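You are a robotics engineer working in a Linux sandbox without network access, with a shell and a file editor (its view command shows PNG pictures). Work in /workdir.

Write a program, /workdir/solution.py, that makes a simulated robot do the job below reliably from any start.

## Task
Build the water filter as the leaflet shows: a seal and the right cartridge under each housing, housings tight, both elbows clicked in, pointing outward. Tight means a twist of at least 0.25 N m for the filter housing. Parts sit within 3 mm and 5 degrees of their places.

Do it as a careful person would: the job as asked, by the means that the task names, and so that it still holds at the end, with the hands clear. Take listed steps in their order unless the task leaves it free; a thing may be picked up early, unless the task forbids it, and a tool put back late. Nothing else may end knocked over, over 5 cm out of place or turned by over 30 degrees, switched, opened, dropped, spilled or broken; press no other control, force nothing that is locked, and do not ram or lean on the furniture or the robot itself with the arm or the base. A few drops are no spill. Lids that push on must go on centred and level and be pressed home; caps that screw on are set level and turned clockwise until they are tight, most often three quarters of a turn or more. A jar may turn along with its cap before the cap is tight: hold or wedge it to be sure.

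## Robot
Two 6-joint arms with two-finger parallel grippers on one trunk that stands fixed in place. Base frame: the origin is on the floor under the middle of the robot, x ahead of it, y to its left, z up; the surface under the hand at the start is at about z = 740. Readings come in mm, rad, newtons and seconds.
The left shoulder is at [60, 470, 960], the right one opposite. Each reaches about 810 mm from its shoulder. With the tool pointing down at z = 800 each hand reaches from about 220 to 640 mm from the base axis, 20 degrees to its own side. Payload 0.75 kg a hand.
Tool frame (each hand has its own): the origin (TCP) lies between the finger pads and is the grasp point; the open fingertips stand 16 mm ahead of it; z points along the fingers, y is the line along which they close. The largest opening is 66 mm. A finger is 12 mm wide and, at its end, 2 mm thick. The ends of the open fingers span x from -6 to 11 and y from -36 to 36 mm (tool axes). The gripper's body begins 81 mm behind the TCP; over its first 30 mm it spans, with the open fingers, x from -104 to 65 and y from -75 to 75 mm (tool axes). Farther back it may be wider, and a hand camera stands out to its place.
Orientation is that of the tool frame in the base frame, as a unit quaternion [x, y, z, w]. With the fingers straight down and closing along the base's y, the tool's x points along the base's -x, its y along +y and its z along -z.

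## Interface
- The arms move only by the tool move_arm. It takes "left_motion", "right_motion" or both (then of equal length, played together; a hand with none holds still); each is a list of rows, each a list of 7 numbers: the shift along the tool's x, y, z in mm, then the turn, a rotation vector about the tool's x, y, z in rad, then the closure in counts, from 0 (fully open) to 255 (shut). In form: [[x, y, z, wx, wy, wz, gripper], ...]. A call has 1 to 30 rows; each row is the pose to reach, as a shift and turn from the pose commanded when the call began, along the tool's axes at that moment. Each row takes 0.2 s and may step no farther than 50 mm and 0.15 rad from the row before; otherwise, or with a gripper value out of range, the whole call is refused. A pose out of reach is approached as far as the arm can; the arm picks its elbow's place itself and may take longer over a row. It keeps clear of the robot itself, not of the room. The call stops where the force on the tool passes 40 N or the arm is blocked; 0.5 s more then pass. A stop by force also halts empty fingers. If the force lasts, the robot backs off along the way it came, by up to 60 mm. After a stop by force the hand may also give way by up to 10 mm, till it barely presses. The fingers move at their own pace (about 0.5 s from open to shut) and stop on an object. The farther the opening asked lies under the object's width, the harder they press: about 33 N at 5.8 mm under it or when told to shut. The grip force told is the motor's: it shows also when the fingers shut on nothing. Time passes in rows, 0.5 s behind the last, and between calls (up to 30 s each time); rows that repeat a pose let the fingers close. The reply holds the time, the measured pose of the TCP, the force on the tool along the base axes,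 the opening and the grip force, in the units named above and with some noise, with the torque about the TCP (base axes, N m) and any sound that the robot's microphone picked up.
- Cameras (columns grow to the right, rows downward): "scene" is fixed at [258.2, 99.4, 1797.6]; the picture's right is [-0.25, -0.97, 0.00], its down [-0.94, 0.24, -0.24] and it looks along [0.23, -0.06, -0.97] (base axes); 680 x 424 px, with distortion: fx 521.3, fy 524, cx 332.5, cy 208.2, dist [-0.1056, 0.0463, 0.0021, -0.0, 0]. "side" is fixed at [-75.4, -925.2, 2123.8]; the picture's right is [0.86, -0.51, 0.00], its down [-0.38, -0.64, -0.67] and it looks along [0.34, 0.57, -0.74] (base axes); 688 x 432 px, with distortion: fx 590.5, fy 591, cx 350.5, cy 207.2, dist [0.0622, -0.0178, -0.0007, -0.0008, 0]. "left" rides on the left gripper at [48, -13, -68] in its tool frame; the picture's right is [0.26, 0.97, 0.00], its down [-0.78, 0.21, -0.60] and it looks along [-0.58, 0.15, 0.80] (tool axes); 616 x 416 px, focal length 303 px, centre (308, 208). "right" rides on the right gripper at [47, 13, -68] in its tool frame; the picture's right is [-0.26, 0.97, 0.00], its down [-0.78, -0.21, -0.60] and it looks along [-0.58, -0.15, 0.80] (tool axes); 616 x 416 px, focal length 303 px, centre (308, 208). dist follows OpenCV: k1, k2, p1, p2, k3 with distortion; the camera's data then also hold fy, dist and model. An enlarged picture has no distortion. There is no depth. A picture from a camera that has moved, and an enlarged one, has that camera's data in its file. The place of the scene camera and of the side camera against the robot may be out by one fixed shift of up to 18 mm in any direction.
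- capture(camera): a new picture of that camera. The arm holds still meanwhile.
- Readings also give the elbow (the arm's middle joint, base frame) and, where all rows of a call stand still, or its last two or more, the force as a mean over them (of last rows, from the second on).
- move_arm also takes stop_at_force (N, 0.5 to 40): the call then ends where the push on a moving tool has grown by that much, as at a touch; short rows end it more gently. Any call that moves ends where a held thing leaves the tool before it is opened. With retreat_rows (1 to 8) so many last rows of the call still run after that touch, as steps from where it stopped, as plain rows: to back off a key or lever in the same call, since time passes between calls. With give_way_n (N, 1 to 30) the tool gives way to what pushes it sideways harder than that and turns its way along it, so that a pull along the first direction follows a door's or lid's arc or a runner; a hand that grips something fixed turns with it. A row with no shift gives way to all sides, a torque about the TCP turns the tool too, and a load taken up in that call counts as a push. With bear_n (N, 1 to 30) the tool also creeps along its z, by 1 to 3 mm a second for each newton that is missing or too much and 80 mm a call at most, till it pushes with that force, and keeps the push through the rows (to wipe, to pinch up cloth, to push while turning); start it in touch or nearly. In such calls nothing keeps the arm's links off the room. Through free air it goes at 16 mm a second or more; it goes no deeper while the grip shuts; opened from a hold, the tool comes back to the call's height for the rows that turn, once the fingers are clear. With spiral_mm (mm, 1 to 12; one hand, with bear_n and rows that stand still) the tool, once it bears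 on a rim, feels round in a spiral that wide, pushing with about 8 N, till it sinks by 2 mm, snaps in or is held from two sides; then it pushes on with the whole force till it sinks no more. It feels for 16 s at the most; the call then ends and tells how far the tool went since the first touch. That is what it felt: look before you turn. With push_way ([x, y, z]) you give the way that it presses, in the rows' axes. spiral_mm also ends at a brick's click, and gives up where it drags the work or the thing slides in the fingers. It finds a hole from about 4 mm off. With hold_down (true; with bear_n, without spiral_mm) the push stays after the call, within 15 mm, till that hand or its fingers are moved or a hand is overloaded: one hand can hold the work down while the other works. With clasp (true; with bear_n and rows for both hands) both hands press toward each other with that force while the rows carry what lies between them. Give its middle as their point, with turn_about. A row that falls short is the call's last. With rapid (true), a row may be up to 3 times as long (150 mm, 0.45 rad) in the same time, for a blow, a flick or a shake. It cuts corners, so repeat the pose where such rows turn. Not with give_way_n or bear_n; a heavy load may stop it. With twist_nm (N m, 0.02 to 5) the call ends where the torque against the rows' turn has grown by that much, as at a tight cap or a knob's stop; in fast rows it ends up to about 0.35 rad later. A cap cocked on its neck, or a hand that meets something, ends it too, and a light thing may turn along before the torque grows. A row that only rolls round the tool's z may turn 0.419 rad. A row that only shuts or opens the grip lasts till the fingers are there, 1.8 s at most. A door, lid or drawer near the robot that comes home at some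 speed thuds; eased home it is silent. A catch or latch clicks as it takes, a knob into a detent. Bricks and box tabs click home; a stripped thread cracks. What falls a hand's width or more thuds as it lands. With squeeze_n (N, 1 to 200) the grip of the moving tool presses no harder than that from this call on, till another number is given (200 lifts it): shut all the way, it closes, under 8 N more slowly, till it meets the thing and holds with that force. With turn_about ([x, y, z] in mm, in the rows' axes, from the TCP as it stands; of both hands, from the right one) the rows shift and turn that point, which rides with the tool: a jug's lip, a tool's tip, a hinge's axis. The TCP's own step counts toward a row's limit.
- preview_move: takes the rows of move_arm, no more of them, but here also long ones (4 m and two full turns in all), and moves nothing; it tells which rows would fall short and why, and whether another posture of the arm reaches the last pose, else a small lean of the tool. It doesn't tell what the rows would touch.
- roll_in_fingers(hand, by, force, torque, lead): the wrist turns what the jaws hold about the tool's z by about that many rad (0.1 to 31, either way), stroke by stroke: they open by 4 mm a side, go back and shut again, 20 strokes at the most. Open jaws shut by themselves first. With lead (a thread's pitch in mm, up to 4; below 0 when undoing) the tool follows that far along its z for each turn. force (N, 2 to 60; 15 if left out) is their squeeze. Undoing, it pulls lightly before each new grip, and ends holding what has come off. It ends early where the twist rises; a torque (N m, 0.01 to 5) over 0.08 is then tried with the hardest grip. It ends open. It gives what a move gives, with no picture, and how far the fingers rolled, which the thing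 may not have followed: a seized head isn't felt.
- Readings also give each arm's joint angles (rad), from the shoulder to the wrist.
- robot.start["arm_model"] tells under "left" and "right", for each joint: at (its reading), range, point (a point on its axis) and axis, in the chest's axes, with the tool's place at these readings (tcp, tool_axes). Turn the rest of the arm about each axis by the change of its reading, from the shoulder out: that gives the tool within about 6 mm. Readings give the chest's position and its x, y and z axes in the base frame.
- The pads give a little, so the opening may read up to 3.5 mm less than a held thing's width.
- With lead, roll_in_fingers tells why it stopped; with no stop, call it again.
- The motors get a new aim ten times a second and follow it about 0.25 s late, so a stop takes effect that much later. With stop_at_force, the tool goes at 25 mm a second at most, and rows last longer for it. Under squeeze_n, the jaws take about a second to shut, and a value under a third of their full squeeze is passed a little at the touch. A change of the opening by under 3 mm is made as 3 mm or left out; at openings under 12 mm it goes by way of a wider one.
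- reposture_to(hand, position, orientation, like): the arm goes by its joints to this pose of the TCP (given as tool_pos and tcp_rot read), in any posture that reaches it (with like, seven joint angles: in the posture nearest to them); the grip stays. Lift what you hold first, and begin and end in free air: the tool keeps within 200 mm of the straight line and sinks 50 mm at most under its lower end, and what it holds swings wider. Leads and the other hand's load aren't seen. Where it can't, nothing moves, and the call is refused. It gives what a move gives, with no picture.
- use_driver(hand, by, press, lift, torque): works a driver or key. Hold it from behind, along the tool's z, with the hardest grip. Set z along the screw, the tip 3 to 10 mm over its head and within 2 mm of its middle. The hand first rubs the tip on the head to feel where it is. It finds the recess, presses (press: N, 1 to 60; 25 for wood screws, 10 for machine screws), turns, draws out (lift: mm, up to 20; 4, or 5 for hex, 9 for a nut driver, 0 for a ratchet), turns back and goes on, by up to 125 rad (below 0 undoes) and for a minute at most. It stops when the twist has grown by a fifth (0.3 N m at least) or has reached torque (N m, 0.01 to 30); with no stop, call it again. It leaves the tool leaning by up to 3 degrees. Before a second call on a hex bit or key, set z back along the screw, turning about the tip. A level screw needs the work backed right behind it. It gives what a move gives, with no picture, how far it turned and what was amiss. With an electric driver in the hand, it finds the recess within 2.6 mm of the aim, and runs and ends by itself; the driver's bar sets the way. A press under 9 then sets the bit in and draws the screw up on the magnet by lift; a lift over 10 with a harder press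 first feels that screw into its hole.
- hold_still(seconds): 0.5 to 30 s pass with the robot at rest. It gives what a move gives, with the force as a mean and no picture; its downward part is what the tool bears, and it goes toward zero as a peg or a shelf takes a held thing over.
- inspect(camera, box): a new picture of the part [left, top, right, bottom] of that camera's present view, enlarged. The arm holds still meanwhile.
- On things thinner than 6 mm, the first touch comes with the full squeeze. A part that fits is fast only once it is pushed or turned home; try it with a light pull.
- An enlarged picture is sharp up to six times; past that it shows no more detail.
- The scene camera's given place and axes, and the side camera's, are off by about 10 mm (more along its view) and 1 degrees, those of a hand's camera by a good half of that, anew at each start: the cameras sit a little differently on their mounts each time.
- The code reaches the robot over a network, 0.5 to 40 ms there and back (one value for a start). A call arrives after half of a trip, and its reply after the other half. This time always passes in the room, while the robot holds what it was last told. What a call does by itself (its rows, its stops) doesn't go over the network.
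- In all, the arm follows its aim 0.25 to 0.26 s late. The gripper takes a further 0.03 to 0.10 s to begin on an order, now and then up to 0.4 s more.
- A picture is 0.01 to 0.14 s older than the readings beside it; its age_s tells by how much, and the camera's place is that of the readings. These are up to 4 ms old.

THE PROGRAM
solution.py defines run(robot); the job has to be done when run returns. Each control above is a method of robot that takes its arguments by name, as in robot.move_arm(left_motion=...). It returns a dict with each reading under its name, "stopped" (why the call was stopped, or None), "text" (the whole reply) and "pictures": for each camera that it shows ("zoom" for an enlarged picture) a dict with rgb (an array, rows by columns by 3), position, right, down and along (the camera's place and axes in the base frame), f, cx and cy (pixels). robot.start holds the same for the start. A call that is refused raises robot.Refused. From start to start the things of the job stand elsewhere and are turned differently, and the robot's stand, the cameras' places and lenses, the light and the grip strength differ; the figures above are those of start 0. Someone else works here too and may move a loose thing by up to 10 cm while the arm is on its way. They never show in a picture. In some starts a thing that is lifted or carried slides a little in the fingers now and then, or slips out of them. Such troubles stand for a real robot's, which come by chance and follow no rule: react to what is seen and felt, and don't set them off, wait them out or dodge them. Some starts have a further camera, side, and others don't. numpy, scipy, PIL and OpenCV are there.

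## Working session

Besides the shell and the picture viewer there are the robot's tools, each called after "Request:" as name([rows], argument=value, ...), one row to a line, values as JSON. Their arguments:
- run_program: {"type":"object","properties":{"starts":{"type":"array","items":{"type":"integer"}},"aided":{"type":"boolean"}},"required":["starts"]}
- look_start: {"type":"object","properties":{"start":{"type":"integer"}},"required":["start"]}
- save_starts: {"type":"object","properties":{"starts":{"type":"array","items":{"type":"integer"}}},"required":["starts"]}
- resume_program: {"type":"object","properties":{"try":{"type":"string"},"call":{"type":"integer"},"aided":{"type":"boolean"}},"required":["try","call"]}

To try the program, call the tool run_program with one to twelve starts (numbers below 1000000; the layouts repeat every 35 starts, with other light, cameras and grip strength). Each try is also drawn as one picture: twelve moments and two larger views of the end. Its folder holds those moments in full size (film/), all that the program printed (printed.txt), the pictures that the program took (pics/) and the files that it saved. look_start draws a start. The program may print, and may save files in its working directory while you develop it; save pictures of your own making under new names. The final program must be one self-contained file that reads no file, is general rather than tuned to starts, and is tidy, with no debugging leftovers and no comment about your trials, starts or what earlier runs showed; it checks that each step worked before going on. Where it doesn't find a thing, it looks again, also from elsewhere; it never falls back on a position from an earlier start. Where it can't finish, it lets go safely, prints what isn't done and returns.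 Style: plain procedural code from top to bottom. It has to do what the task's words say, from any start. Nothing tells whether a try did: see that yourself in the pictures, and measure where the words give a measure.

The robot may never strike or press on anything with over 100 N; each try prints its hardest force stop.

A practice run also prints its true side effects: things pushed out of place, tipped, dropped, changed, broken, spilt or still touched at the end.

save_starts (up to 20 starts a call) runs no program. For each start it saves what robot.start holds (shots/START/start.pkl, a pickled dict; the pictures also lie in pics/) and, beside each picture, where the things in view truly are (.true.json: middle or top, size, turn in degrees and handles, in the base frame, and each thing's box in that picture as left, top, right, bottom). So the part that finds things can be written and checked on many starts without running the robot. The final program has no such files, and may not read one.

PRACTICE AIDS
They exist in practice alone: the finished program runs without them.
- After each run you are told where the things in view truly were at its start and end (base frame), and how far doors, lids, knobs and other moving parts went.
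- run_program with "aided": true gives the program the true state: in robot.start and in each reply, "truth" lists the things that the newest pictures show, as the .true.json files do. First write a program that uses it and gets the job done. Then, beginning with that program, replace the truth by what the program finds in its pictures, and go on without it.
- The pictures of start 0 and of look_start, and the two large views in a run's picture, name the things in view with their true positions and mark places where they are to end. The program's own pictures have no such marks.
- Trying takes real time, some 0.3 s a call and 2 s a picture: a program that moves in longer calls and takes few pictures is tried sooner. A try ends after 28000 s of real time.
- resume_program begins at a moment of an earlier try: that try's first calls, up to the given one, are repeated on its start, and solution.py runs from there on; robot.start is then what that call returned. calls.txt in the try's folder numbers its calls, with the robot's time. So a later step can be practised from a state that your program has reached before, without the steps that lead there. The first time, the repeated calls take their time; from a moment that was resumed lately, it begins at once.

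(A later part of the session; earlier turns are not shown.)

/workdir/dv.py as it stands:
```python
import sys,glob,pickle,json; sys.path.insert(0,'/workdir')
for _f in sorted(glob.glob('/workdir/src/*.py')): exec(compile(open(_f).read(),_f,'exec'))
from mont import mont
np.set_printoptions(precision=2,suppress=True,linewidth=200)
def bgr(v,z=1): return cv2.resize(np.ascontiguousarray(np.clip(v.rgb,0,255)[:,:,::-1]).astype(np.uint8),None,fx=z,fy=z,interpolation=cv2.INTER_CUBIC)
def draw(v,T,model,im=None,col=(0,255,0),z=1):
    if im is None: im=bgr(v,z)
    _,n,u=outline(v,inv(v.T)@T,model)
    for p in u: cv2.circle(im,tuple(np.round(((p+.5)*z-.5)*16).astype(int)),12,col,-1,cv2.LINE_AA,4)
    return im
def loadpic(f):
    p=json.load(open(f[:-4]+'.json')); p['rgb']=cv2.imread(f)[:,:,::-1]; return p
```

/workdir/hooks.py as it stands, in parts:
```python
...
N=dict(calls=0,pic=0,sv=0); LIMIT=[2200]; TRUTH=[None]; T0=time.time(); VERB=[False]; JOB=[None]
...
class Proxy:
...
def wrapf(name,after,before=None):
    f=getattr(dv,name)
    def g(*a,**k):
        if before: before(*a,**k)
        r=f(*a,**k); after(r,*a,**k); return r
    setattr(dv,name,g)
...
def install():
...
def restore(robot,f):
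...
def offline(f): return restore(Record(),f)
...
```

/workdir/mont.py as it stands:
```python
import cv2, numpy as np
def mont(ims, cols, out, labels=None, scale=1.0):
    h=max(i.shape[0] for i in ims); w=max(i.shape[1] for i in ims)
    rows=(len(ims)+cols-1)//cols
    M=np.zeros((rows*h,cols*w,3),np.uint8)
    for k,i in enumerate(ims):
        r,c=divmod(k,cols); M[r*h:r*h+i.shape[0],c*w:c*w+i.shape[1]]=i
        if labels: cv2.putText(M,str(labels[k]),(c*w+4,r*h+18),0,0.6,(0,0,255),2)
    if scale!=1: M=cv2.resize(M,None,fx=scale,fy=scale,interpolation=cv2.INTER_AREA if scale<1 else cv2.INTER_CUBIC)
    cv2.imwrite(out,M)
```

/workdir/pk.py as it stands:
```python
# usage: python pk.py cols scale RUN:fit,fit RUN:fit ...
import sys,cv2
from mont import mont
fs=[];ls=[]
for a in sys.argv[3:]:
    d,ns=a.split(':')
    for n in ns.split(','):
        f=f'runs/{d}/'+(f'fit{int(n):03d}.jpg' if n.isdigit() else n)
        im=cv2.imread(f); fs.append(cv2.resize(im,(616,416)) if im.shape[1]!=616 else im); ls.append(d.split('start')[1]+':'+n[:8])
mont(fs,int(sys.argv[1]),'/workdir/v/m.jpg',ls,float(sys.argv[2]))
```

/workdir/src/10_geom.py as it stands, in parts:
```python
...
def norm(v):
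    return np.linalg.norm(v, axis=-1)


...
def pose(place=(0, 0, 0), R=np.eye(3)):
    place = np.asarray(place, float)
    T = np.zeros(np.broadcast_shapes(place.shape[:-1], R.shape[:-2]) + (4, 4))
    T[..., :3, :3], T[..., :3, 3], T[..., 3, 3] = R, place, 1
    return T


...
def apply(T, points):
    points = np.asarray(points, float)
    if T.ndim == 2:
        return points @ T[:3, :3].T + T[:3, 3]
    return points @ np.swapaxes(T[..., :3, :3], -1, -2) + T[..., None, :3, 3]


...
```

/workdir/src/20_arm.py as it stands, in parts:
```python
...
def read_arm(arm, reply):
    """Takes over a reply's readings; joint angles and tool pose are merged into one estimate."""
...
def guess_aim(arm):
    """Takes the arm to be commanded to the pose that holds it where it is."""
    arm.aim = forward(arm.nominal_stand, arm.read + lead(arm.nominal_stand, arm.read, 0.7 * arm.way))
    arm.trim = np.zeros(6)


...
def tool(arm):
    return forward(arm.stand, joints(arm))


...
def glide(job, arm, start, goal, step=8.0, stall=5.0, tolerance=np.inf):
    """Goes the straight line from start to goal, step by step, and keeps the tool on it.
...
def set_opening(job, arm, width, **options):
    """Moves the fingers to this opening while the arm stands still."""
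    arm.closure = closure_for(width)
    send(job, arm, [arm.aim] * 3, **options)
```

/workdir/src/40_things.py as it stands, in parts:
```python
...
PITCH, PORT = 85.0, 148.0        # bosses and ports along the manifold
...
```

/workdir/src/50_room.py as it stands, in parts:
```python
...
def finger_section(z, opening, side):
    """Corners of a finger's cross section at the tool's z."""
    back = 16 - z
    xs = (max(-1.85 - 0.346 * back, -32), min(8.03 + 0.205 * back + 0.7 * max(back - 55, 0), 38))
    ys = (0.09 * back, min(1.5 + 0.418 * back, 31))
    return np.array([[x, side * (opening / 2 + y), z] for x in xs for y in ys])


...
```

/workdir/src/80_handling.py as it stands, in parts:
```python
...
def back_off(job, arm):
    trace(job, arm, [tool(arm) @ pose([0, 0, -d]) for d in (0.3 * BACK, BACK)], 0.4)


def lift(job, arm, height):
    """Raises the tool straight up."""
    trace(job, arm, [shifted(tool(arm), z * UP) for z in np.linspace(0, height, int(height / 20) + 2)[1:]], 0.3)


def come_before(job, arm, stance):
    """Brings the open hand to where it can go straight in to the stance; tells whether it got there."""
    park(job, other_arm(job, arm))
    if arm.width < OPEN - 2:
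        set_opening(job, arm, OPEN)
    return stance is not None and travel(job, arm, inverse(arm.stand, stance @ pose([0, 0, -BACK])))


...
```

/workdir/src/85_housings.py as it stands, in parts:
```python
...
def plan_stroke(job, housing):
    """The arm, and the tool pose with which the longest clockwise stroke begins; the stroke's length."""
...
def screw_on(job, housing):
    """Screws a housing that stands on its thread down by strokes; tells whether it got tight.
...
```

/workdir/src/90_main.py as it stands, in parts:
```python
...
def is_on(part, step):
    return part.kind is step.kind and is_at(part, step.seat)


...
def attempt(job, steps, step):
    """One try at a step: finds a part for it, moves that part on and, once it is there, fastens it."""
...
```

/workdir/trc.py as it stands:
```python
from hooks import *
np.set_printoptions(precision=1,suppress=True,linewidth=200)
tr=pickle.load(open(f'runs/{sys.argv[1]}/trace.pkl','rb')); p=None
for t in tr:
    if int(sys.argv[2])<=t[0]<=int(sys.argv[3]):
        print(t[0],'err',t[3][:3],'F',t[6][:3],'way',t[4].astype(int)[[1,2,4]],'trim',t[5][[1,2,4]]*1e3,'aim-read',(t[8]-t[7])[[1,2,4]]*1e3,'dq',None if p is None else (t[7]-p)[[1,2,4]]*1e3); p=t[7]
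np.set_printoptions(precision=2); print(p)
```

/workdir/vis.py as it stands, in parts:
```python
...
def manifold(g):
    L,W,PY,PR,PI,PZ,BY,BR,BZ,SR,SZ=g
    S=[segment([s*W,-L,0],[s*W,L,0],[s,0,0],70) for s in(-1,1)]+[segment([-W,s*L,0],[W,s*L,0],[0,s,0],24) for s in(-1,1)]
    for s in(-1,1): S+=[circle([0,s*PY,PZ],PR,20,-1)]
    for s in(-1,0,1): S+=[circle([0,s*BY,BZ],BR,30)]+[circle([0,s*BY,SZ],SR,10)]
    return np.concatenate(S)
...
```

View /workdir/v/m.jpg

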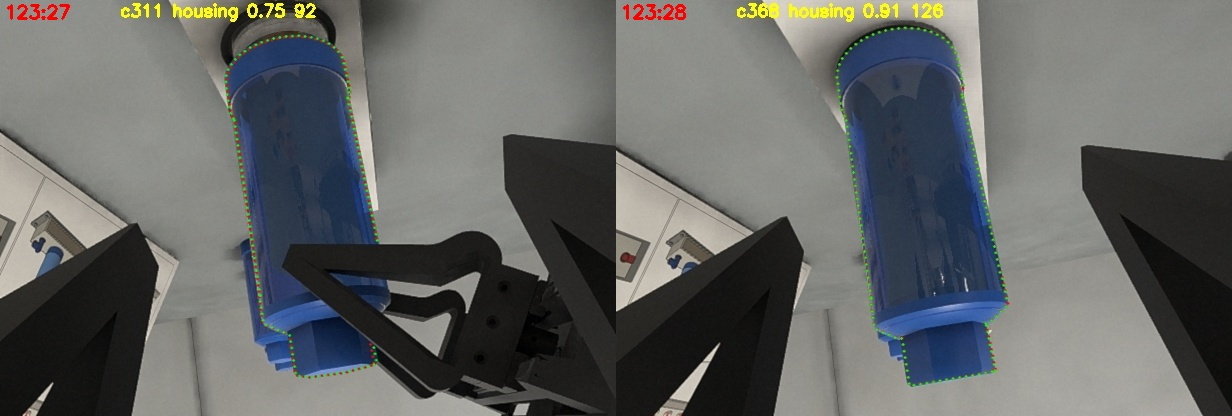

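```bash
cd /workdir && sed -n 1,95p src/40_things.py; cat > d3.py <<'E'
from hooks import *
job=offline('runs/042_start123/state_tf366.pkl'); arm=job.arms['right']
seat=job.manifold.T@pose([0,-PITCH,THREAD_END]); T=inv(seat)@tool(arm); print(T)
for s in (-1,1):
    for z in (16,8,0,-8,-16,-28): 
        p=apply(T,finger_section(z,66,s)[[0,2]]); m=p[0]+(p[1]-p[0])*np.linspace(0,1,9)[:,None]; r=norm(m[:,:2]); print(s,z,r.min().round(1),m[r.argmin(),2].round(1))
E
python d3.py
```

```text
# ---------------------------------------------------------------- shapes of the things

DECK = 40.0                      # height of the manifold's top over the table
PITCH, PORT = 85.0, 148.0        # bosses and ports along the manifold
BOSS, SPIGOT, COLLAR = 12.0, 30.0, 3.2    # heights over the manifold's top

MANIFOLD = make_model("white", marks=np.concatenate(
    [straight_marks([s * 40.1, -170, 0], [s * 40.1, 170, 0], [s, 0, 0], 70) for s in (-1, 1)]
    + [straight_marks([-40, s * 170, 0], [40, s * 170, 0], [0, s, 0], 24) for s in (-1, 1)]
    + [round_marks([0, s * PORT, 1.4], 10.35, 20, -1) for s in (-1, 1)]
    + [round_marks([0, s * PITCH, BOSS + 0.2], 21.5, 30) for s in (-1, 0, 1)]
    + [round_marks([0, s * PITCH, SPIGOT], 4.95, 10) for s in (-1, 0, 1)]))


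def block(low, high, T=np.eye(4), is_round=False):
    """A box that takes up room; a round one is a cylinder about its z axis."""
    low, high = np.array(low, float), np.array(high, float)
    return Record(T=T @ pose((low + high) / 2), half=(high - low) / 2, is_round=is_round)


def drum(radius, bottom, top, T=np.eye(4)):
    return block([-radius, -radius, bottom], [radius, radius, top], T, True)


def resting(R, middle, height, turns):
    """Poses with the middle over the origin and this far above the table, turned all ways."""
    lying = pose([0, 0, TABLE + height], R) @ pose(-np.array(middle, float))
    return [pose(R=spin(2, angle)) @ lying for angle in turns]


def fan(count, span=2 * np.pi):
    return np.arange(count) * span / count


def make_kind(name, model, blocks, middle, rests, level, pitch):
    """level: how far its colour channel stands out; pitch: step of the search for it."""
    return Record(name=name, model=model, blocks=blocks, middle=np.array(middle, float), rests=rests,
                  level=level, pitch=pitch)


def cartridge_kind(name, colour, level):
    bore = round_marks([0, 0, 101.6], 8.3, 24, 1 if colour == "black" else -1)
    pieces = [lathe((r, low), (r, high)) for r, low, high in ((20.9, 0.4, 7), (20.5, 7, 95), (20.9, 95, 101.6))]
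    model = make_model(colour, pieces, bore, either_way=colour == "white")
    rests = resting(np.eye(3), [0, 0, 51], 51, [0]) + resting(spin(1, np.pi / 2), [0, 0, 51], 21, fan(24))
    return make_kind(name, model, [drum(21, 0, 102)], [0, 0, 51], rests, level, 4)


def elbow_kind(colour):
    branch = pose([0, 0, 18.1], spin(1, np.pi / 2))
    model = make_model(colour, [lathe((3.25, -15.7), (4.7, -13.7), (4.7, 0), n=20),
                                lathe((9, 0), (9, 24.9), (6.3, 28), n=24),
                                apply(branch, lathe((7.85, 0), (7.85, 22), n=24))], contrast=0.06)
    blocks = [drum(4.7, -15.7, 0), drum(9, 0, 28), drum(7.85, 0, 25, branch)]
    rests = [T for s in (1, -1) for T in resting(spin(1, 0.045) @ spin(0, s * np.pi / 2), [4, 0, 12], 8.9, fan(24))]
    return make_kind(colour + " elbow", model, blocks, [4, 0, 12], rests, 0.25, 2.5)


HOUSING = make_kind(
    "housing",
    make_model("blue", [lathe((28.65, 0.3), (28.65, 14)), lathe((27.15, 14), (27.15, 106)),
                        lathe((27.5, 106), (27.5, 117), (20.2, 121.8)), lathe((17.4, 121.8), (17.4, 141.8), n=6)],
               contrast=0.035),
    [drum(29, 0, 14), drum(27.6, 14, 121), drum(17.4, 121, 142)], [0, 0, 65],
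    resting(np.eye(3), [0, 0, 65], 65, [0]) + resting(spin(1, 1.584), [0, 0, 65], 28.3, fan(36)), 0.25, 5)
SEAL = make_kind("seal", make_model("black", torus=(26.3, 2.0), contrast=0.08), [drum(28.3, 0, 4)], [0, 0, 2],
                 [pose([0, 0, TABLE])], 0.35, 2)
CARTRIDGES = [cartridge_kind("sediment cartridge", "white", 0.25), cartridge_kind("carbon cartridge", "black", 0.15),
              cartridge_kind("softener cartridge", "orange", 0.4)]
ELBOWS = [elbow_kind("red"), elbow_kind("blue")]
BOARD = make_kind(
    "board", make_model("orange", [cuboid([-110, -65, 0], [110, 65, 7])]),
    [block([-110, -65, 0], [110, 65, 8])] + [drum(12, 0, 21, pose([85, y, 0])) for y in (-27, 27)]
    + [block([x - 14, y - 31, 0], [x + 14, y + 31, 18]) for x, y in ((-77, -32), (13, -32), (-32, 31))],
    [0, 0, 0], resting(np.eye(3), [0, 0, 0], 0, fan(36, np.pi) - np.pi), 0.25, 6)
LEAFLET = make_kind(
    "leaflet", make_model("white", [np.array([[0, s * 210, 0] for s in (-1, 1)]
                                             + [[149, s * 210, 265] for s in (-1, 1)], float)]),
    [block([0, -210, 0], [90, 210, 304], pose(R=spin(1, 0.512)))],
    [40, 0, 70], resting(np.eye(3), [40, 0, 70], 70, np.radians(np.arange(-20, 21, 2))), 0.15, 6)
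BASE = make_kind(
    "manifold", MANIFOLD,
    [block([-40, -170, -DECK], [40, 170, 0]), block([-46, -190, -DECK], [46, 190, 4 - DECK])]
    + [drum(r, 0, h, pose([0, y, 0])) for y in (-PITCH, 0, PITCH) for r, h in ((23, BOSS), (6, SPIGOT))],
    [0, 0, 0], resting(np.eye(3), [0, 0, 0], DECK, np.radians(np.arange(-20, 21, 2))), 0.15, 4)
LONG = CARTRIDGES + [HOUSING]
PARTS = [HOUSING] * 3 + CARTRIDGES + ELBOWS + [SEAL] * 3


def middle(thing):
    return apply(thing.T, thing.kind.middle)


[[  0.41  -0.89  -0.21  -0.09]
 [ -0.78  -0.46   0.42  -9.95]
 [ -0.47  -0.01  -0.88 122.82]
 [  0.     0.     0.     1.  ]]
-1 16 28.5 110.0
-1 8 29.1 118.4
-1 0 29.8 126.7
-1 -8 30.5 135.1
-1 -16 31.3 143.5
-1 -28 32.5 156.1
1 16 37.5 108.5
1 8 38.4 117.5
1 0 39.2 125.8
1 -8 40.2 134.2
1 -16 41.1 142.5
1 -28 42.6 155.1
```

```bash
cd /workdir && cat > t43.py <<'E'
import sys; sys.path.insert(0,'/workdir')
import hooks
hooks.install()
from hooks import *
import dv
def run(robot):
    robot=Proxy(robot); job=restore(robot,'/workdir/runs/042_start167/state_a544.pkl'); JOB[0]=job; steps=job.steps
    step=steps[8]
    def peek(tag):
        r=robot.r.capture(camera='scene')
        print(tag,N['calls'],[(t['centre'],t['yaw'],t['tilt']) for t in r['truth'] if 'housing' in t['name'] and t['centre'][1]>40])
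    wrapf('stroke',lambda r,*a:peek('stroke'),lambda *a:peek('  before'))
    wrapf('let_go',lambda r,*a:peek('let go'))
    wrapf('lower',lambda r,*a:peek('lower'))
    attempt(job,steps,step)
E
cp t43.py solution.py
```

```text
(no output)
```

Request:
resume_program(try="042_start167", call=544, aided=true)

```text
start 167: the program ran to its end; ended at 1171 s after 113 calls; force stops 0; side effects: none; picture: runs/044_start167/film.png
truly, at the start (base frame, mm): seal ring middle [499.0, -249.0, 760.0], turned -82.0 degrees; sediment cartridge middle [424.0, 442.0, 791.0], turned 32.0 degrees; seal ring middle [512.0, -338.0, 760.0], turned -82.0 degrees; carbon cartridge middle [310.0, 130.0, 791.0], turned 105.0 degrees; seal ring middle [568.0, -285.0, 760.0], turned -82.0 degrees; softener cartridge middle [358.0, 281.0, 791.0], turned 136.0 degrees; filter housing middle [588.0, 144.0, 769.0], turned -68.0 degrees; filter housing middle [602.0, 314.0, 769.0], turned -176.0 degrees; filter housing middle [619.0, 466.0, 769.0], turned 52.0 degrees; red elbow middle [393.0, -507.0, 749.0], turned 23.0 degrees; blue elbow middle [571.0, -441.0, 752.0], turned -87.0 degrees
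truly, at the end (base frame, mm): seal ring middle [480.0, 85.0, 782.0], turned -31.0 degrees; sediment cartridge middle [481.0, 85.0, 843.0], turned -5.0 degrees; seal ring middle [480.0, -85.0, 782.0], turned -33.0 degrees; carbon cartridge middle [480.0, 0.0, 843.0], turned 87.0 degrees; seal ring middle [480.0, 0.0, 782.0], turned -27.0 degrees; softener cartridge middle [480.0, -86.0, 843.0], turned -159.0 degrees; filter housing middle [480.0, -85.0, 855.0], turned 154.0 degrees; filter housing middle [480.0, 0.0, 855.0], turned 175.0 degrees; filter housing middle [480.0, 85.0, 855.0], turned 146.0 degrees; red elbow middle [393.0, -507.0, 749.0], turned 23.0 degrees; blue elbow middle [571.0, -441.0, 752.0], turned -87.0 degrees; leaflet middle [780.0, -95.0, 873.0], turned -98.0 degrees; parts board middle [543.0, -321.0, 750.0], turned -82.0 degrees
lower 38 [([480.0, 85.0, 862.0], 146.0, 0)]
  before 38 [([480.0, 85.0, 862.0], 146.0, 0)]
stroke 39 [([480.0, 85.0, 862.0], 135.0, 0)]
let go 42 [([480.0, 85.0, 862.0], 135.0, 0)]
  before 52 [([480.0, 85.0, 862.0], 135.0, 0)]
stroke 53 [([480.0, 85.0, 861.0], -9.0, 0)]
  before 56 [([480.0, 85.0, 861.0], -10.0, 0)]
stroke 57 [([480.0, 85.0, 860.0], -153.0, 0)]
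  before 60 [([480.0, 85.0, 860.0], -153.0, 0)]
stroke 61 [([480.0, 85.0, 859.0], 64.0, 0)]
  before 64 [([480.0, 85.0, 859.0], 64.0, 0)]
stroke 65 [([480.0, 85.0, 858.0], -80.0, 0)]
  before 68 [([480.0, 85.0, 858.0], -81.0, 0)]
stroke 69 [([480.0, 85.0, 857.0], 134.0, 0)]
  before 72 [([480.0, 85.0, 857.0], 133.0, 0)]
stroke 73 [([480.0, 85.0, 856.0], -11.0, 0)]
  before 76 [([480.0, 85.0, 856.0], -11.0, 0)]
stroke 77 [([480.0, 85.0, 855.0], -155.0, 0)]
  before 80 [([480.0, 85.0, 855.0], -155.0, 0)]
stroke 81 [([480.0, 85.0, 855.0], 147.0, 0)]
```

```bash
cd /workdir && cat > t44.py <<'E'
import sys; sys.path.insert(0,'/workdir')
import hooks
hooks.install()
from hooks import *
import dv
def run(robot):
    now=robot.start
    robot=Proxy(robot); job=restore(robot,'/workdir/runs/042_start167/state_a668.pkl'); JOB[0]=job; steps=job.steps
    step=steps[8]; h=[p for p in job.parts if is_on(p,step)][0]
    for a in job.arms.values(): read_arm(a,now); a.way*=0; guess_aim(a)
    def peek(tag):
        r=robot.r.capture(camera='scene')
        print(tag,N['calls'],[(t['centre'],t['yaw'],t['tilt']) for t in r['truth'] if ('housing' in t['name'] or 'seal' in t['name']) and t['centre'][1]>40])
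    arm=job.arms['left']; print('tool',tool(arm)[:3,3]-step.seat[:3,3],arm.width); peek('start')
    set_opening(job,arm,OPEN); back_off(job,arm); peek('free')
    wrapf('stroke',lambda r,job,arm,*a:peek('stroke %s %s'%(r,(tool(arm)[:3,3]-step.seat[:3,3]).round(1))))
    ok=screw_on(job,h); print('tight',ok)
    if not ok:
        arm,start,count=plan_stroke(job,h); come_before(job,arm,start); glide(job,arm,start@pose([0,0,-0.8*BACK]),start,12,8,1.5)
        set_opening(job,arm,0,squeeze_n=200)
        for z in (10,10,10,10):
            lift(job,arm,z); print('lift',(tool(arm)[:3,3]-step.seat[:3,3]).round(1),arm.wrench); peek('')
E
cp t44.py solution.py
```

```text
(no output)
```

Request:
resume_program(try="042_start167", call=603, aided=true)

```text
start 167: the program ran to its end; ended at 1363 s after 112 calls; force stops 0; side effects: filter bowl2 is still touched; picture: runs/045_start167/film.png
truly, at the start (base frame, mm): seal ring middle [499.0, -249.0, 760.0], turned -82.0 degrees; sediment cartridge middle [424.0, 442.0, 791.0], turned 32.0 degrees; seal ring middle [512.0, -338.0, 760.0], turned -82.0 degrees; carbon cartridge middle [310.0, 130.0, 791.0], turned 105.0 degrees; seal ring middle [568.0, -285.0, 760.0], turned -82.0 degrees; softener cartridge middle [358.0, 281.0, 791.0], turned 136.0 degrees; filter housing middle [588.0, 144.0, 769.0], turned -68.0 degrees; filter housing middle [602.0, 314.0, 769.0], turned -176.0 degrees; filter housing middle [619.0, 466.0, 769.0], turned 52.0 degrees; red elbow middle [393.0, -507.0, 749.0], turned 23.0 degrees; blue elbow middle [571.0, -441.0, 752.0], turned -87.0 degrees
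truly, at the end (base frame, mm): seal ring middle [480.0, 84.0, 782.0], turned 160.0 degrees; sediment cartridge middle [479.0, 84.0, 843.0], turned -1.0 degrees; filter housing middle [480.0, -85.0, 855.0], turned 154.0 degrees; filter housing middle [480.0, 0.0, 855.0], turned 175.0 degrees; filter housing middle [479.0, 85.0, 863.0], turned -45.0 degrees; red elbow middle [393.0, -507.0, 749.0], turned 23.0 degrees; blue elbow middle [571.0, -441.0, 752.0], turned -87.0 degrees; leaflet middle [780.0, -95.0, 873.0], turned -98.0 degrees; parts board middle [543.0, -321.0, 750.0], turned -82.0 degrees
  -4.5 108.8] 20 [([480.0, 84.0, 782.0], -84.0, 0), ([479.0, 84.0, 855.0], 2.0, 0)]
stroke (np.float64(2.5068929690392556), np.False_) [ -1.6  -5.3 107.2] 24 [([479.0, 84.0, 782.0], -94.0, 0), ([479.0, 84.0, 855.0], -143.0, 0)]
stroke (np.float64(2.5060533299773127), np.False_) [ -1.2  -3.8 107.7] 28 [([480.0, 84.0, 782.0], -102.0, 0), ([479.0, 84.0, 855.0], 75.0, 0)]
stroke (np.float64(2.508251461367898), np.False_) [ -1.   -5.2 105.9] 32 [([480.0, 84.0, 782.0], -110.0, 0), ([480.0, 84.0, 855.0], -66.0, 0)]
stroke (np.float64(2.506889620535988), np.False_) [ -1.   -5.1 105.9] 36 [([480.0, 84.0, 782.0], -119.0, 0), ([480.0, 84.0, 855.0], 153.0, 0)]
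stroke (np.float64(2.5043715166837526), np.False_) [ -1.2  -3.1 103.9] 40 [([479.0, 84.0, 782.0], -126.0, 0), ([479.0, 84.0, 855.0], 11.0, 0)]
stroke (np.float64(2.5020549790594533), np.False_) [ -1.6  -5.2 104.3] 44 [([479.0, 84.0, 782.0], -138.0, 0), ([479.0, 84.0, 855.0], -132.0, 0)]
stroke (np.float64(2.5051391140608743), np.False_) [ -1.6  -4.7 105.9] 48 [([479.0, 84.0, 782.0], -148.0, 0), ([479.0, 84.0, 855.0], 88.0, 0)]
stroke (np.float64(2.5098377876903193), np.False_) [ -0.7  -5.3 104.4] 52 [([479.0, 84.0, 782.0], -164.0, 0), ([480.0, 84.0, 855.0], -55.0, 0)]
stroke (np.float64(2.5046495923463183), np.False_) [ -2.5  -4.4 105.7] 56 [([479.0, 84.0, 782.0], -168.0, 0), ([478.0, 85.0, 855.0], 162.0, 1)]
stroke (np.float64(2.505739149978373), np.False_) [ -1.5  -5.4 105.6] 60 [([479.0, 84.0, 782.0], -175.0, 0), ([479.0, 84.0, 855.0], 20.0, 0)]
stroke (np.float64(2.506719793544507), np.False_) [ -1.3  -4.7 104.6] 64 [([479.0, 84.0, 782.0], 178.0, 0), ([479.0, 84.0, 855.0], -118.0, 0)]
stroke (np.float64(2.504587273170376), np.False_) [ -1.3  -4.4 104. ] 68 [([480.0, 84.0, 782.0], 171.0, 0), ([479.0, 85.0, 855.0], 99.0, 0)]
stroke (np.float64(2.508703988969394), np.False_) [ -0.5  -4.2 105. ] 72 [([480.0, 84.0, 782.0], 160.0, 0), ([480.0, 84.0, 855.0], -45.0, 0)]
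tight False
lift [  2.    1.9 122. ] [ 5.9  -4.   -3.   -0.17 -0.38  0.11]
 87 [([480.0, 84.0, 782.0], 160.0, 0), ([480.0, 85.0, 863.0], -45.0, 0)]
lift [  1.5   1.9 122.7] [-8.9   8.8  -0.6   0.01 -0.01  0.04]
 88 [([480.0, 84.0, 782.0], 160.0, 0), ([479.0, 85.0, 863.0], -45.0, 0)]
lift [  1.6   1.8 122.7] [-1.9   3.    0.   -0.09 -0.13  0.06]
 89 [([480.0, 84.0, 782.0], 160.0, 0), ([479.0, 85.0, 863.0], -45.0, 0)]
lift [  1.6   1.8 122.6] [-2.5   2.7   1.   -0.13 -0.11  0.06]
 90 [([480.0, 84.0, 782.0], 160.0, 0), ([479.0, 85.0, 863.0], -45.0, 0)]
```

```bash
cd /workdir && head -8 runs/045_start167/printed.txt | cut -c1-200; python trc.py 042_start167 576 594 | cut -c1-200; python pk.py 2 1 042_start167:43,44
```

```text
tool [ -2.51  -4.1  121.43] 56.0
start 0 [([480.0, 86.0, 782.0], -53.0, 0), ([479.0, 85.0, 855.0], 66.0, 0)]
free 2 [([480.0, 86.0, 782.0], -53.0, 0), ([479.0, 85.0, 855.0], 66.0, 0)]
stroke (np.float64(2.4986780248293705), np.False_) [ -0.8  -1.8 114. ] 12 [([480.0, 84.0, 782.0], -69.0, 0), ([479.0, 84.0, 855.0], -77.0, 0)]
stroke (np.float64(2.5063355125217717), np.False_) [ -1.9  -5.4 110.5] 16 [([480.0, 84.0, 782.0], -75.0, 0), ([479.0, 84.0, 855.0], 140.0, 0)]
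stroke (np.float64(2.510710008155), np.False_) [ -1.4  -4.5 108.8] 20 [([480.0, 84.0, 782.0], -84.0, 0), ([479.0, 84.0, 855.0], 2.0, 0)]
stroke (np.float64(2.5068929690392556), np.False_) [ -1.6  -5.3 107.2] 24 [([479.0, 84.0, 782.0], -94.0, 0), ([479.0, 84.0, 855.0], -143.0, 0)]
stroke (np.float64(2.5060533299773127), np.False_) [ -1.2  -3.8 107.7] 28 [([480.0, 84.0, 782.0], -102.0, 0), ([479.0, 84.0, 855.0], 75.0, 0)]
577 err [-0.5  0.2 -0.7] F [-11.2   5.1   1.6] way [ 1 -1 -1] trim [  7.8 -15.2   3.2] aim-read [ -5.4 -29.8   3. ] dq None
578 err [-1.1  0.4 -1.5] F [-8.8  4.5  2.4] way [ 1 -1 -1] trim [  7.8 -12.9   2.6] aim-read [ -4.7 -27.4   3.3] dq [ 6.3 -1.6 -3.8]
579 err [-1.2  0.4 -2.6] F [-5.4  1.9  1.5] way [ 1 -1 -1] trim [  8.5 -10.7   1.9] aim-read [ -2.4 -25.7   2.9] dq [ 5.1 -0.2 -3.1]
580 err [-2.   0.7 -4.1] F [ 1.2 -0.5  2.7] way [ 1 -1 -1] trim [10.4 -8.2  1.8] aim-read [  2.5 -26.1   6.6] dq [ 3.2  1.6 -7.2]
589 err [-0.6 -2.1 -2. ] F [ 0.3 -2.1  3.1] way [ 1  1 -1] trim [ 4.1 -4.9  2.2] aim-read [  1.4 -24.7   9.8] dq [-151.9 -420.9  288.1]
590 err [ 0.2 -0.8 -0.7] F [-3.8  1.9  0.8] way [ 1  1 -1] trim [ 6.3 -8.2  3.7] aim-read [ -1.5 -21.    6.6] dq [  8.3  25.  -29.6]
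591 err [-0.8 -0.1 -1.4] F [ 0.3 -0.4  2.9] way [ 1  1 -1] trim [ 6.9 -7.5  3.9] aim-read [ -2.6 -15.8   6.6] dq [  7.   20.7 -31.5]
592 err [ 0.6  0.5 -0.4] F [-2.4  2.6  2.2] way [ 1  1 -1] trim [ 6.6 -6.3  2.6] aim-read [-8.2 -6.7 -3.6] dq [ 11.8  17.  -20.8]
[ 0.8   0.83  0.76 -0.19  1.52  1.19]
```

View /workdir/v/m.jpg

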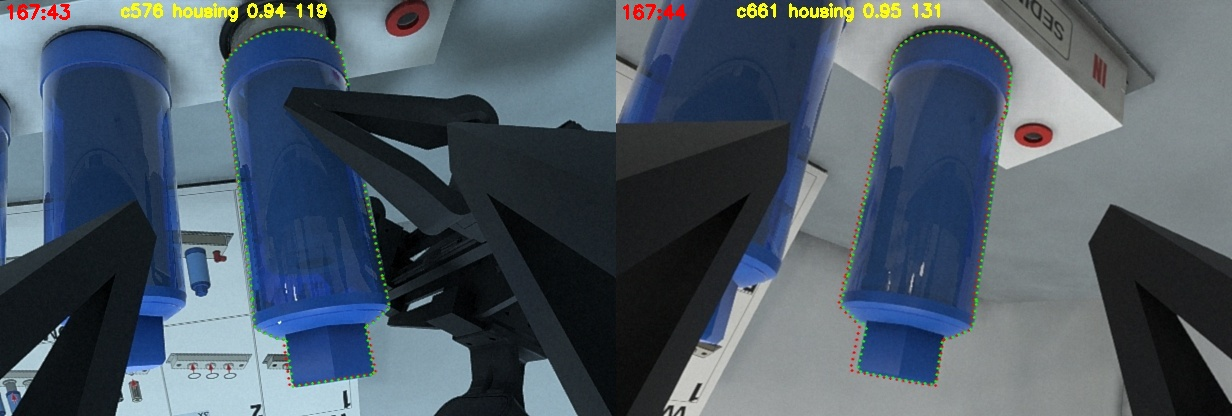

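```bash
cd /workdir; grep -h "out of reach" runs/042_start21/log.txt runs/042_start178/log.txt runs/040_*/log.txt runs/038_*/log.txt | cut -c1-230 | head; python lg.py 042_start178 612 632 | cut -c1-200; cat src/88_elbows.py src/65_survey.py
```

```text
   # 566  ['left hand out of reach, approached as far as the arm can: row 24 (row 24: the arm is stretched; short by 36.0 mm and 0.017 rad)']
   # 628  ['left hand out of reach, approached as far as the arm can: row 1 (row 1: joint 2 at its end (1 is at the shoulder); short by 8.0 mm and 0.052 rad)']
   # 1033  ['right hand out of reach, approached as far as the arm can: row 4 (row 4: joint 2 at its end (1 is at the shoulder); short by 6.0 mm and 0.017 rad)']
   # 626  ['left hand out of reach, approached as far as the arm can: row 2 (row 2: joint 2 at its end (1 is at the shoulder); short by 6.0 mm and 0.035 rad)']
fit42 c613 fit_at_seat share 0.98 n 102 moved [0.3 0.8 -1.7] [-0.8 -0.4 -4.4] lean 0.9 hd 135.5 | te [-1.7 -0.2 0.4] tilt 0 yaw -45.0
glide c620 short 0.9 [-1.2 0.7 -1. 0.4 0.2 -0.3] F [2. -1.8 3.]
shut c621 -> 33.0 33.1
is_loose c622 True 8.7 [16.2, -5.5, -5.0]
# 628 ['left hand out of reach, approached as far as the arm can: row 1 (row 1: joint 2 at its end (1 is at the shoulder); short by 8.0 mm and 0.052 rad)']
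plan_swivel err -23.2 ('left', 30, 18, True, -23)
fit43 c631 fit_at_seat share 1.00 n 122 moved [-0. 0.4 -1.3] [-0.8 -0.4 3.2] lean 0.9 hd 113.1 | te [-1.3 0.2 0.] tilt 0 yaw -67.0


# ---------------------------------------------------------------- clicking an elbow in
# An elbow swivels in its port only until it has clicked, so it is aimed first and pressed last.

AIMED = np.radians(3.5)
# Grasps cost the more, the less the hand's camera sees of the branch: from above, from the side or end on.
SWIVEL_GRASPS = [make_grasp([8 * (k % 2), 0, 18.1], tool_axes(tilt, k * np.pi / 2, roll), [PAD, 0, 10],
                            34 if k % 2 else 18, k % 2 if roll else 5 - 2 * (k % 2))
                 for k in range(4) for tilt in np.radians([20, 25, 30, 40, 50, 60]) for roll in ROLLS]


def off_aim(elbow, seat):
    """By how much the elbow has to be turned to point outward."""
    return wrap(heading(seat[:3, 0]) - heading(elbow.T[:3, 0]))


def plan_swivel(job, elbow, seat):
    """The arm and grasp that can turn the elbow farthest toward its aim, and that turn; or None."""
    error = off_aim(elbow, seat)
    turns = np.linspace(0, error, int(abs(error) / NOTCH) + 2)
    poses = unspun(shifted(seat, 2 * UP), elbow.T) @ pose(R=spin(2, turns))
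    blocks, best = obstacles(job, [elbow]), (np.inf, None)
    for arm in job.arms.values():
        for grasp in SWIVEL_GRASPS:
            costs = stance_costs(job, arm, blocks, poses @ grasp.T, grasp.width, 20)
            costs[1:][np.abs(np.diff(inverse(arm.stand, poses @ grasp.T), axis=0)).max(1) > 0.6] = np.inf
            costs = np.maximum.accumulate(costs) + 10 * np.abs(error - turns) + 4 * (turns != error) + grasp.cost
            costs[0] = np.inf
            cost = costs.min() + setback(elbow, arm.hand, grasp)
            if cost < best[0]:
                best = (cost, Record(arm=arm, grasp=grasp, turn=turns[costs.argmin()]))
    return best[1]


def is_loose(job, arm):
    """Tells by a light pull whether the gripped elbow still comes out of its port."""
    start = tool(arm)
    lift(job, arm, 7)
    return tool(arm)[2, 3] - start[2, 3] > 3.3


def swivel(job, arm, stance, centre, turn):
    """Turns the gripped elbow about its port, step by step and a little lifted."""
    for angle in np.linspace(0, turn, int(abs(turn) / 0.2) + 3):
        T = turned(shifted(stance, 3 * UP), spin(2, angle), centre)
        if trace(job, arm, [T], 0.5, 0):
            return
        correct(arm, difference(T, tool(arm)))


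def press_home(job, arm):
    """Presses the gripped elbow down, ever harder, till it clicks; tells whether it then stands a light pull."""
    for force in (7, 12, 16, 20, 24, 27, 30, 32, 34):
        if bear(job, arm, force * UP) or "snap" in job.report or not holds(arm):
            break
    ease(job, arm)
    return holds(arm) and not is_loose(job, arm)


def pull_out(job, arm, goal):
    """Pulls an elbow that has clicked in pointing amiss out of its port, and sets it in again."""
    start = tool(arm)
    for force in range(6, 34, 3):
        halted = bear(job, arm, -force * UP)
        if halted or tool(arm)[2, 3] - start[2, 3] > 8:
            break
    ease(job, arm)
    if tool(arm)[2, 3] - start[2, 3] < 8:
        return True
    lift(job, arm, 20)
    return set_down(job, arm, goal)


def click_in(job, elbow, seat, goal):
    """Aims an elbow that stands in its port and clicks it in; tells whether it is fast and points outward."""
    measured, elbow.failed = False, []
    for _ in range(9):
        move = plan_swivel(job, elbow, seat) if is_at(elbow, seat) else None
        if move is None:
            return False
        arm, grasp, before = move.arm, move.grasp, unspun(shifted(seat, 2 * UP), elbow.T)
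        elbow.failed.append(move)
        if not come_before(job, arm, before @ grasp.T):
            continue
        if not sight_on_seat(masked(job, hand_view(job, arm), [elbow]), elbow, seat) and not measured:
            measured = look_at_seat(job, elbow, seat)
            if not measured:
                return False
            continue
        elbow.T = unspun(pose(elbow.T[:3, 3]), elbow.T)
        error, as_planned = off_aim(elbow, seat), abs(off_aim(elbow, before)) < 0.2
        if as_planned and not take_hold(job, arm, elbow, grasp, elbow.T @ grasp.T):
            continue
        elbow.failed.pop()
        if not as_planned:
            continue
        stance, measured = tool(arm), False
        if not is_loose(job, arm):
            elbow.fast = abs(error) < AIMED
            if not elbow.fast and not pull_out(job, arm, goal):
                put_aside(job, arm)
                return False
        else:
            swivel(job, arm, stance, elbow.T[:3, 3], np.clip(error, -abs(move.turn) - 0.2, abs(move.turn) + 0.2))
            elbow.fast = abs(error) < 2 * AIMED and press_home(job, arm)
        let_go(job, arm)
        if elbow.T is None:
            return False
        if elbow.fast:
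            seen = sight_on_seat(masked(job, hand_view(job, arm), [elbow]), elbow, seat)
            if not seen and not look_at_seat(job, elbow, seat):
                return False
            if is_at(elbow, seat) and abs(off_aim(elbow, seat)) < AIMED:
                return True
    return False


# ---------------------------------------------------------------- survey of the table

def make_thing(kind):
    """A thing whose pose T is yet to be found.

    Also noted: its pose before the last close look, its likeliest place, and the looks and grasps that failed.
    """
    return Record(kind=kind, T=None, former=None, studied=False, fast=False, hint=None, not_at=[], failed=[])


def make_job(robot):
    job = Record(robot=robot, arms={hand: make_arm(hand, robot.start) for hand in SIDE}, sightings=[], scene=None,
                 manifold=make_thing(BASE), parts=[make_thing(kind) for kind in PARTS])
    job.fixtures = [job.manifold, make_thing(LEAFLET), make_thing(BOARD)]
    for arm in job.arms.values():
        view = as_view(robot.start["pictures"][arm.hand])
        arm.nominal_mount = arm.finger_mount = arm.mount = inv(tool(arm)) @ view.T
        arm.mount_share = 0.0
        find_mount(arm, view)
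    return job


def park(job, arm):
    """Takes an arm out of the way; tells whether it got there."""
    if np.abs(joints(arm) - parked(arm)).max() < 0.15 or travel(job, arm, parked(arm)):
        return True
    follow(job, arm, [withdrawn(arm, joints(arm), 30, 40)], pace=0.4)
    return travel(job, arm, parked(arm))


def find_manifold(job, view):
    """Finds the manifold in the scene camera's view, and sets that camera's pose by it."""
    fits = scan(view, BASE, [500, 0], (160, 260), count=3)
    if not fits or fits[0].score < 0.4:
        return False
    T = pose([*fits[0].T[:2, 3], TABLE + DECK], spin(2, heading(fits[0].T[:3, 0])))
    fit = fit_pose([view], MANIFOLD, T, doubt(T, view.T, 15, 0.015), (4, 3, 2, 1.5, 1.2, 1.2))
    job.scene = view.T = T @ inv(fit.T) @ view.T
    ports = [sample(channel(view, "red"), project(view, apply(T, circle(8, 1.4) + [0, y, 0]))).mean()
             for y in (PORT, -PORT)]
    job.manifold.T = T @ pose(R=spin(2, np.pi * (ports[0] < ports[1])))
    return True


def search(job, view, centre, reach):
    """Looks in a view, within reach (x, y) of the centre, for everything whose place isn't known."""
    for thing in job.fixtures[1:] + job.parts:
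        if thing.T is None:
            kind = thing.kind
            supports = [f for f in job.fixtures if f.T is not None and kind in PARTS]
            twins = [middle(t) for t in job.parts if t.kind is kind and t.T is not None]
            best, thing.former, thing.studied = 0.0, None, False
            for fit in scan(masked(job, view), kind, centre, reach, supports):
                place = apply(fit.T, kind.middle)
                merit = fit.score * 0.5 ** sum(norm(place - wrong) < 25 for wrong in thing.not_at)
                if merit > best and all(norm(place - twin) > 30 for twin in twins):
                    likely = merit > 0.4 and (kind not in PARTS or room_for(job, thing, fit.T) > -8)
                    best, thing.hint, thing.T = merit, place, fit.T if likely else None


def shows(view, kind, T):
    fit = fit_pose([view], kind.model, T, rest_doubt(kind, T, 4), (5, 4, 3, 2, 1.5, 1.2))
    return likeness(view, kind, fit.T) > 0.3 and norm(apply(fit.T, kind.middle) - apply(T, kind.middle)) < 10


def is_gone(job, view, thing):
    """Whether the view has the thing's place in sight and doesn't show the thing there.

    Far from the manifold the scene camera and the hands' cameras differ, so its former pose counts too.
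    """
    masked(job, view, [thing])
    seen = apply(inv(view.T) @ thing.T, surface_points(thing.kind))
    u = pixel(view, seen)
    if np.mean(in_picture(view, u) & (sample(view.hidden, u) > seen[:, 2])) < 0.7:
        return False
    return not any(shows(view, thing.kind, T) for T in (thing.T, thing.former) if T is not None)


def survey(job):
    """Parks the arms and brings the places of all loose things up to date with the scene camera."""
    for arm in job.arms.values():
        park(job, arm)
    view = table_view(job)
    for thing in job.fixtures[2:] + job.parts:
        if thing.T is not None and not (thing.fast or thing.studied) and is_gone(job, view, thing):
            thing.T = None
    search(job, view, WORK_AREA.mean(0), np.ptp(WORK_AREA, axis=0)[:2] / 2)


def look_around(job, things):
    """Searches the table piece by piece with the hands' cameras till one of these things is found."""
    spots = grid((120, 400, 0), (240, 200, 1)) + [0, 0, TABLE]
    for spot in np.vstack([spots + [x, 0, 0] for x in (380, 650)]):
        arm = job.arms["left" if spot[1] > 0 else "right"]
        park(job, other_arm(job, arm))
        q = viewpoints(job, arm, spot, (380, 440), (0.2, 0.5), 60, 0.2)
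        if len(q) and travel(job, arm, q[norm(q - joints(arm)).argmin()]):
            search(job, hand_view(job, arm), spot, (200, 200))
        if any(thing.T is not None for thing in things):
            return
```

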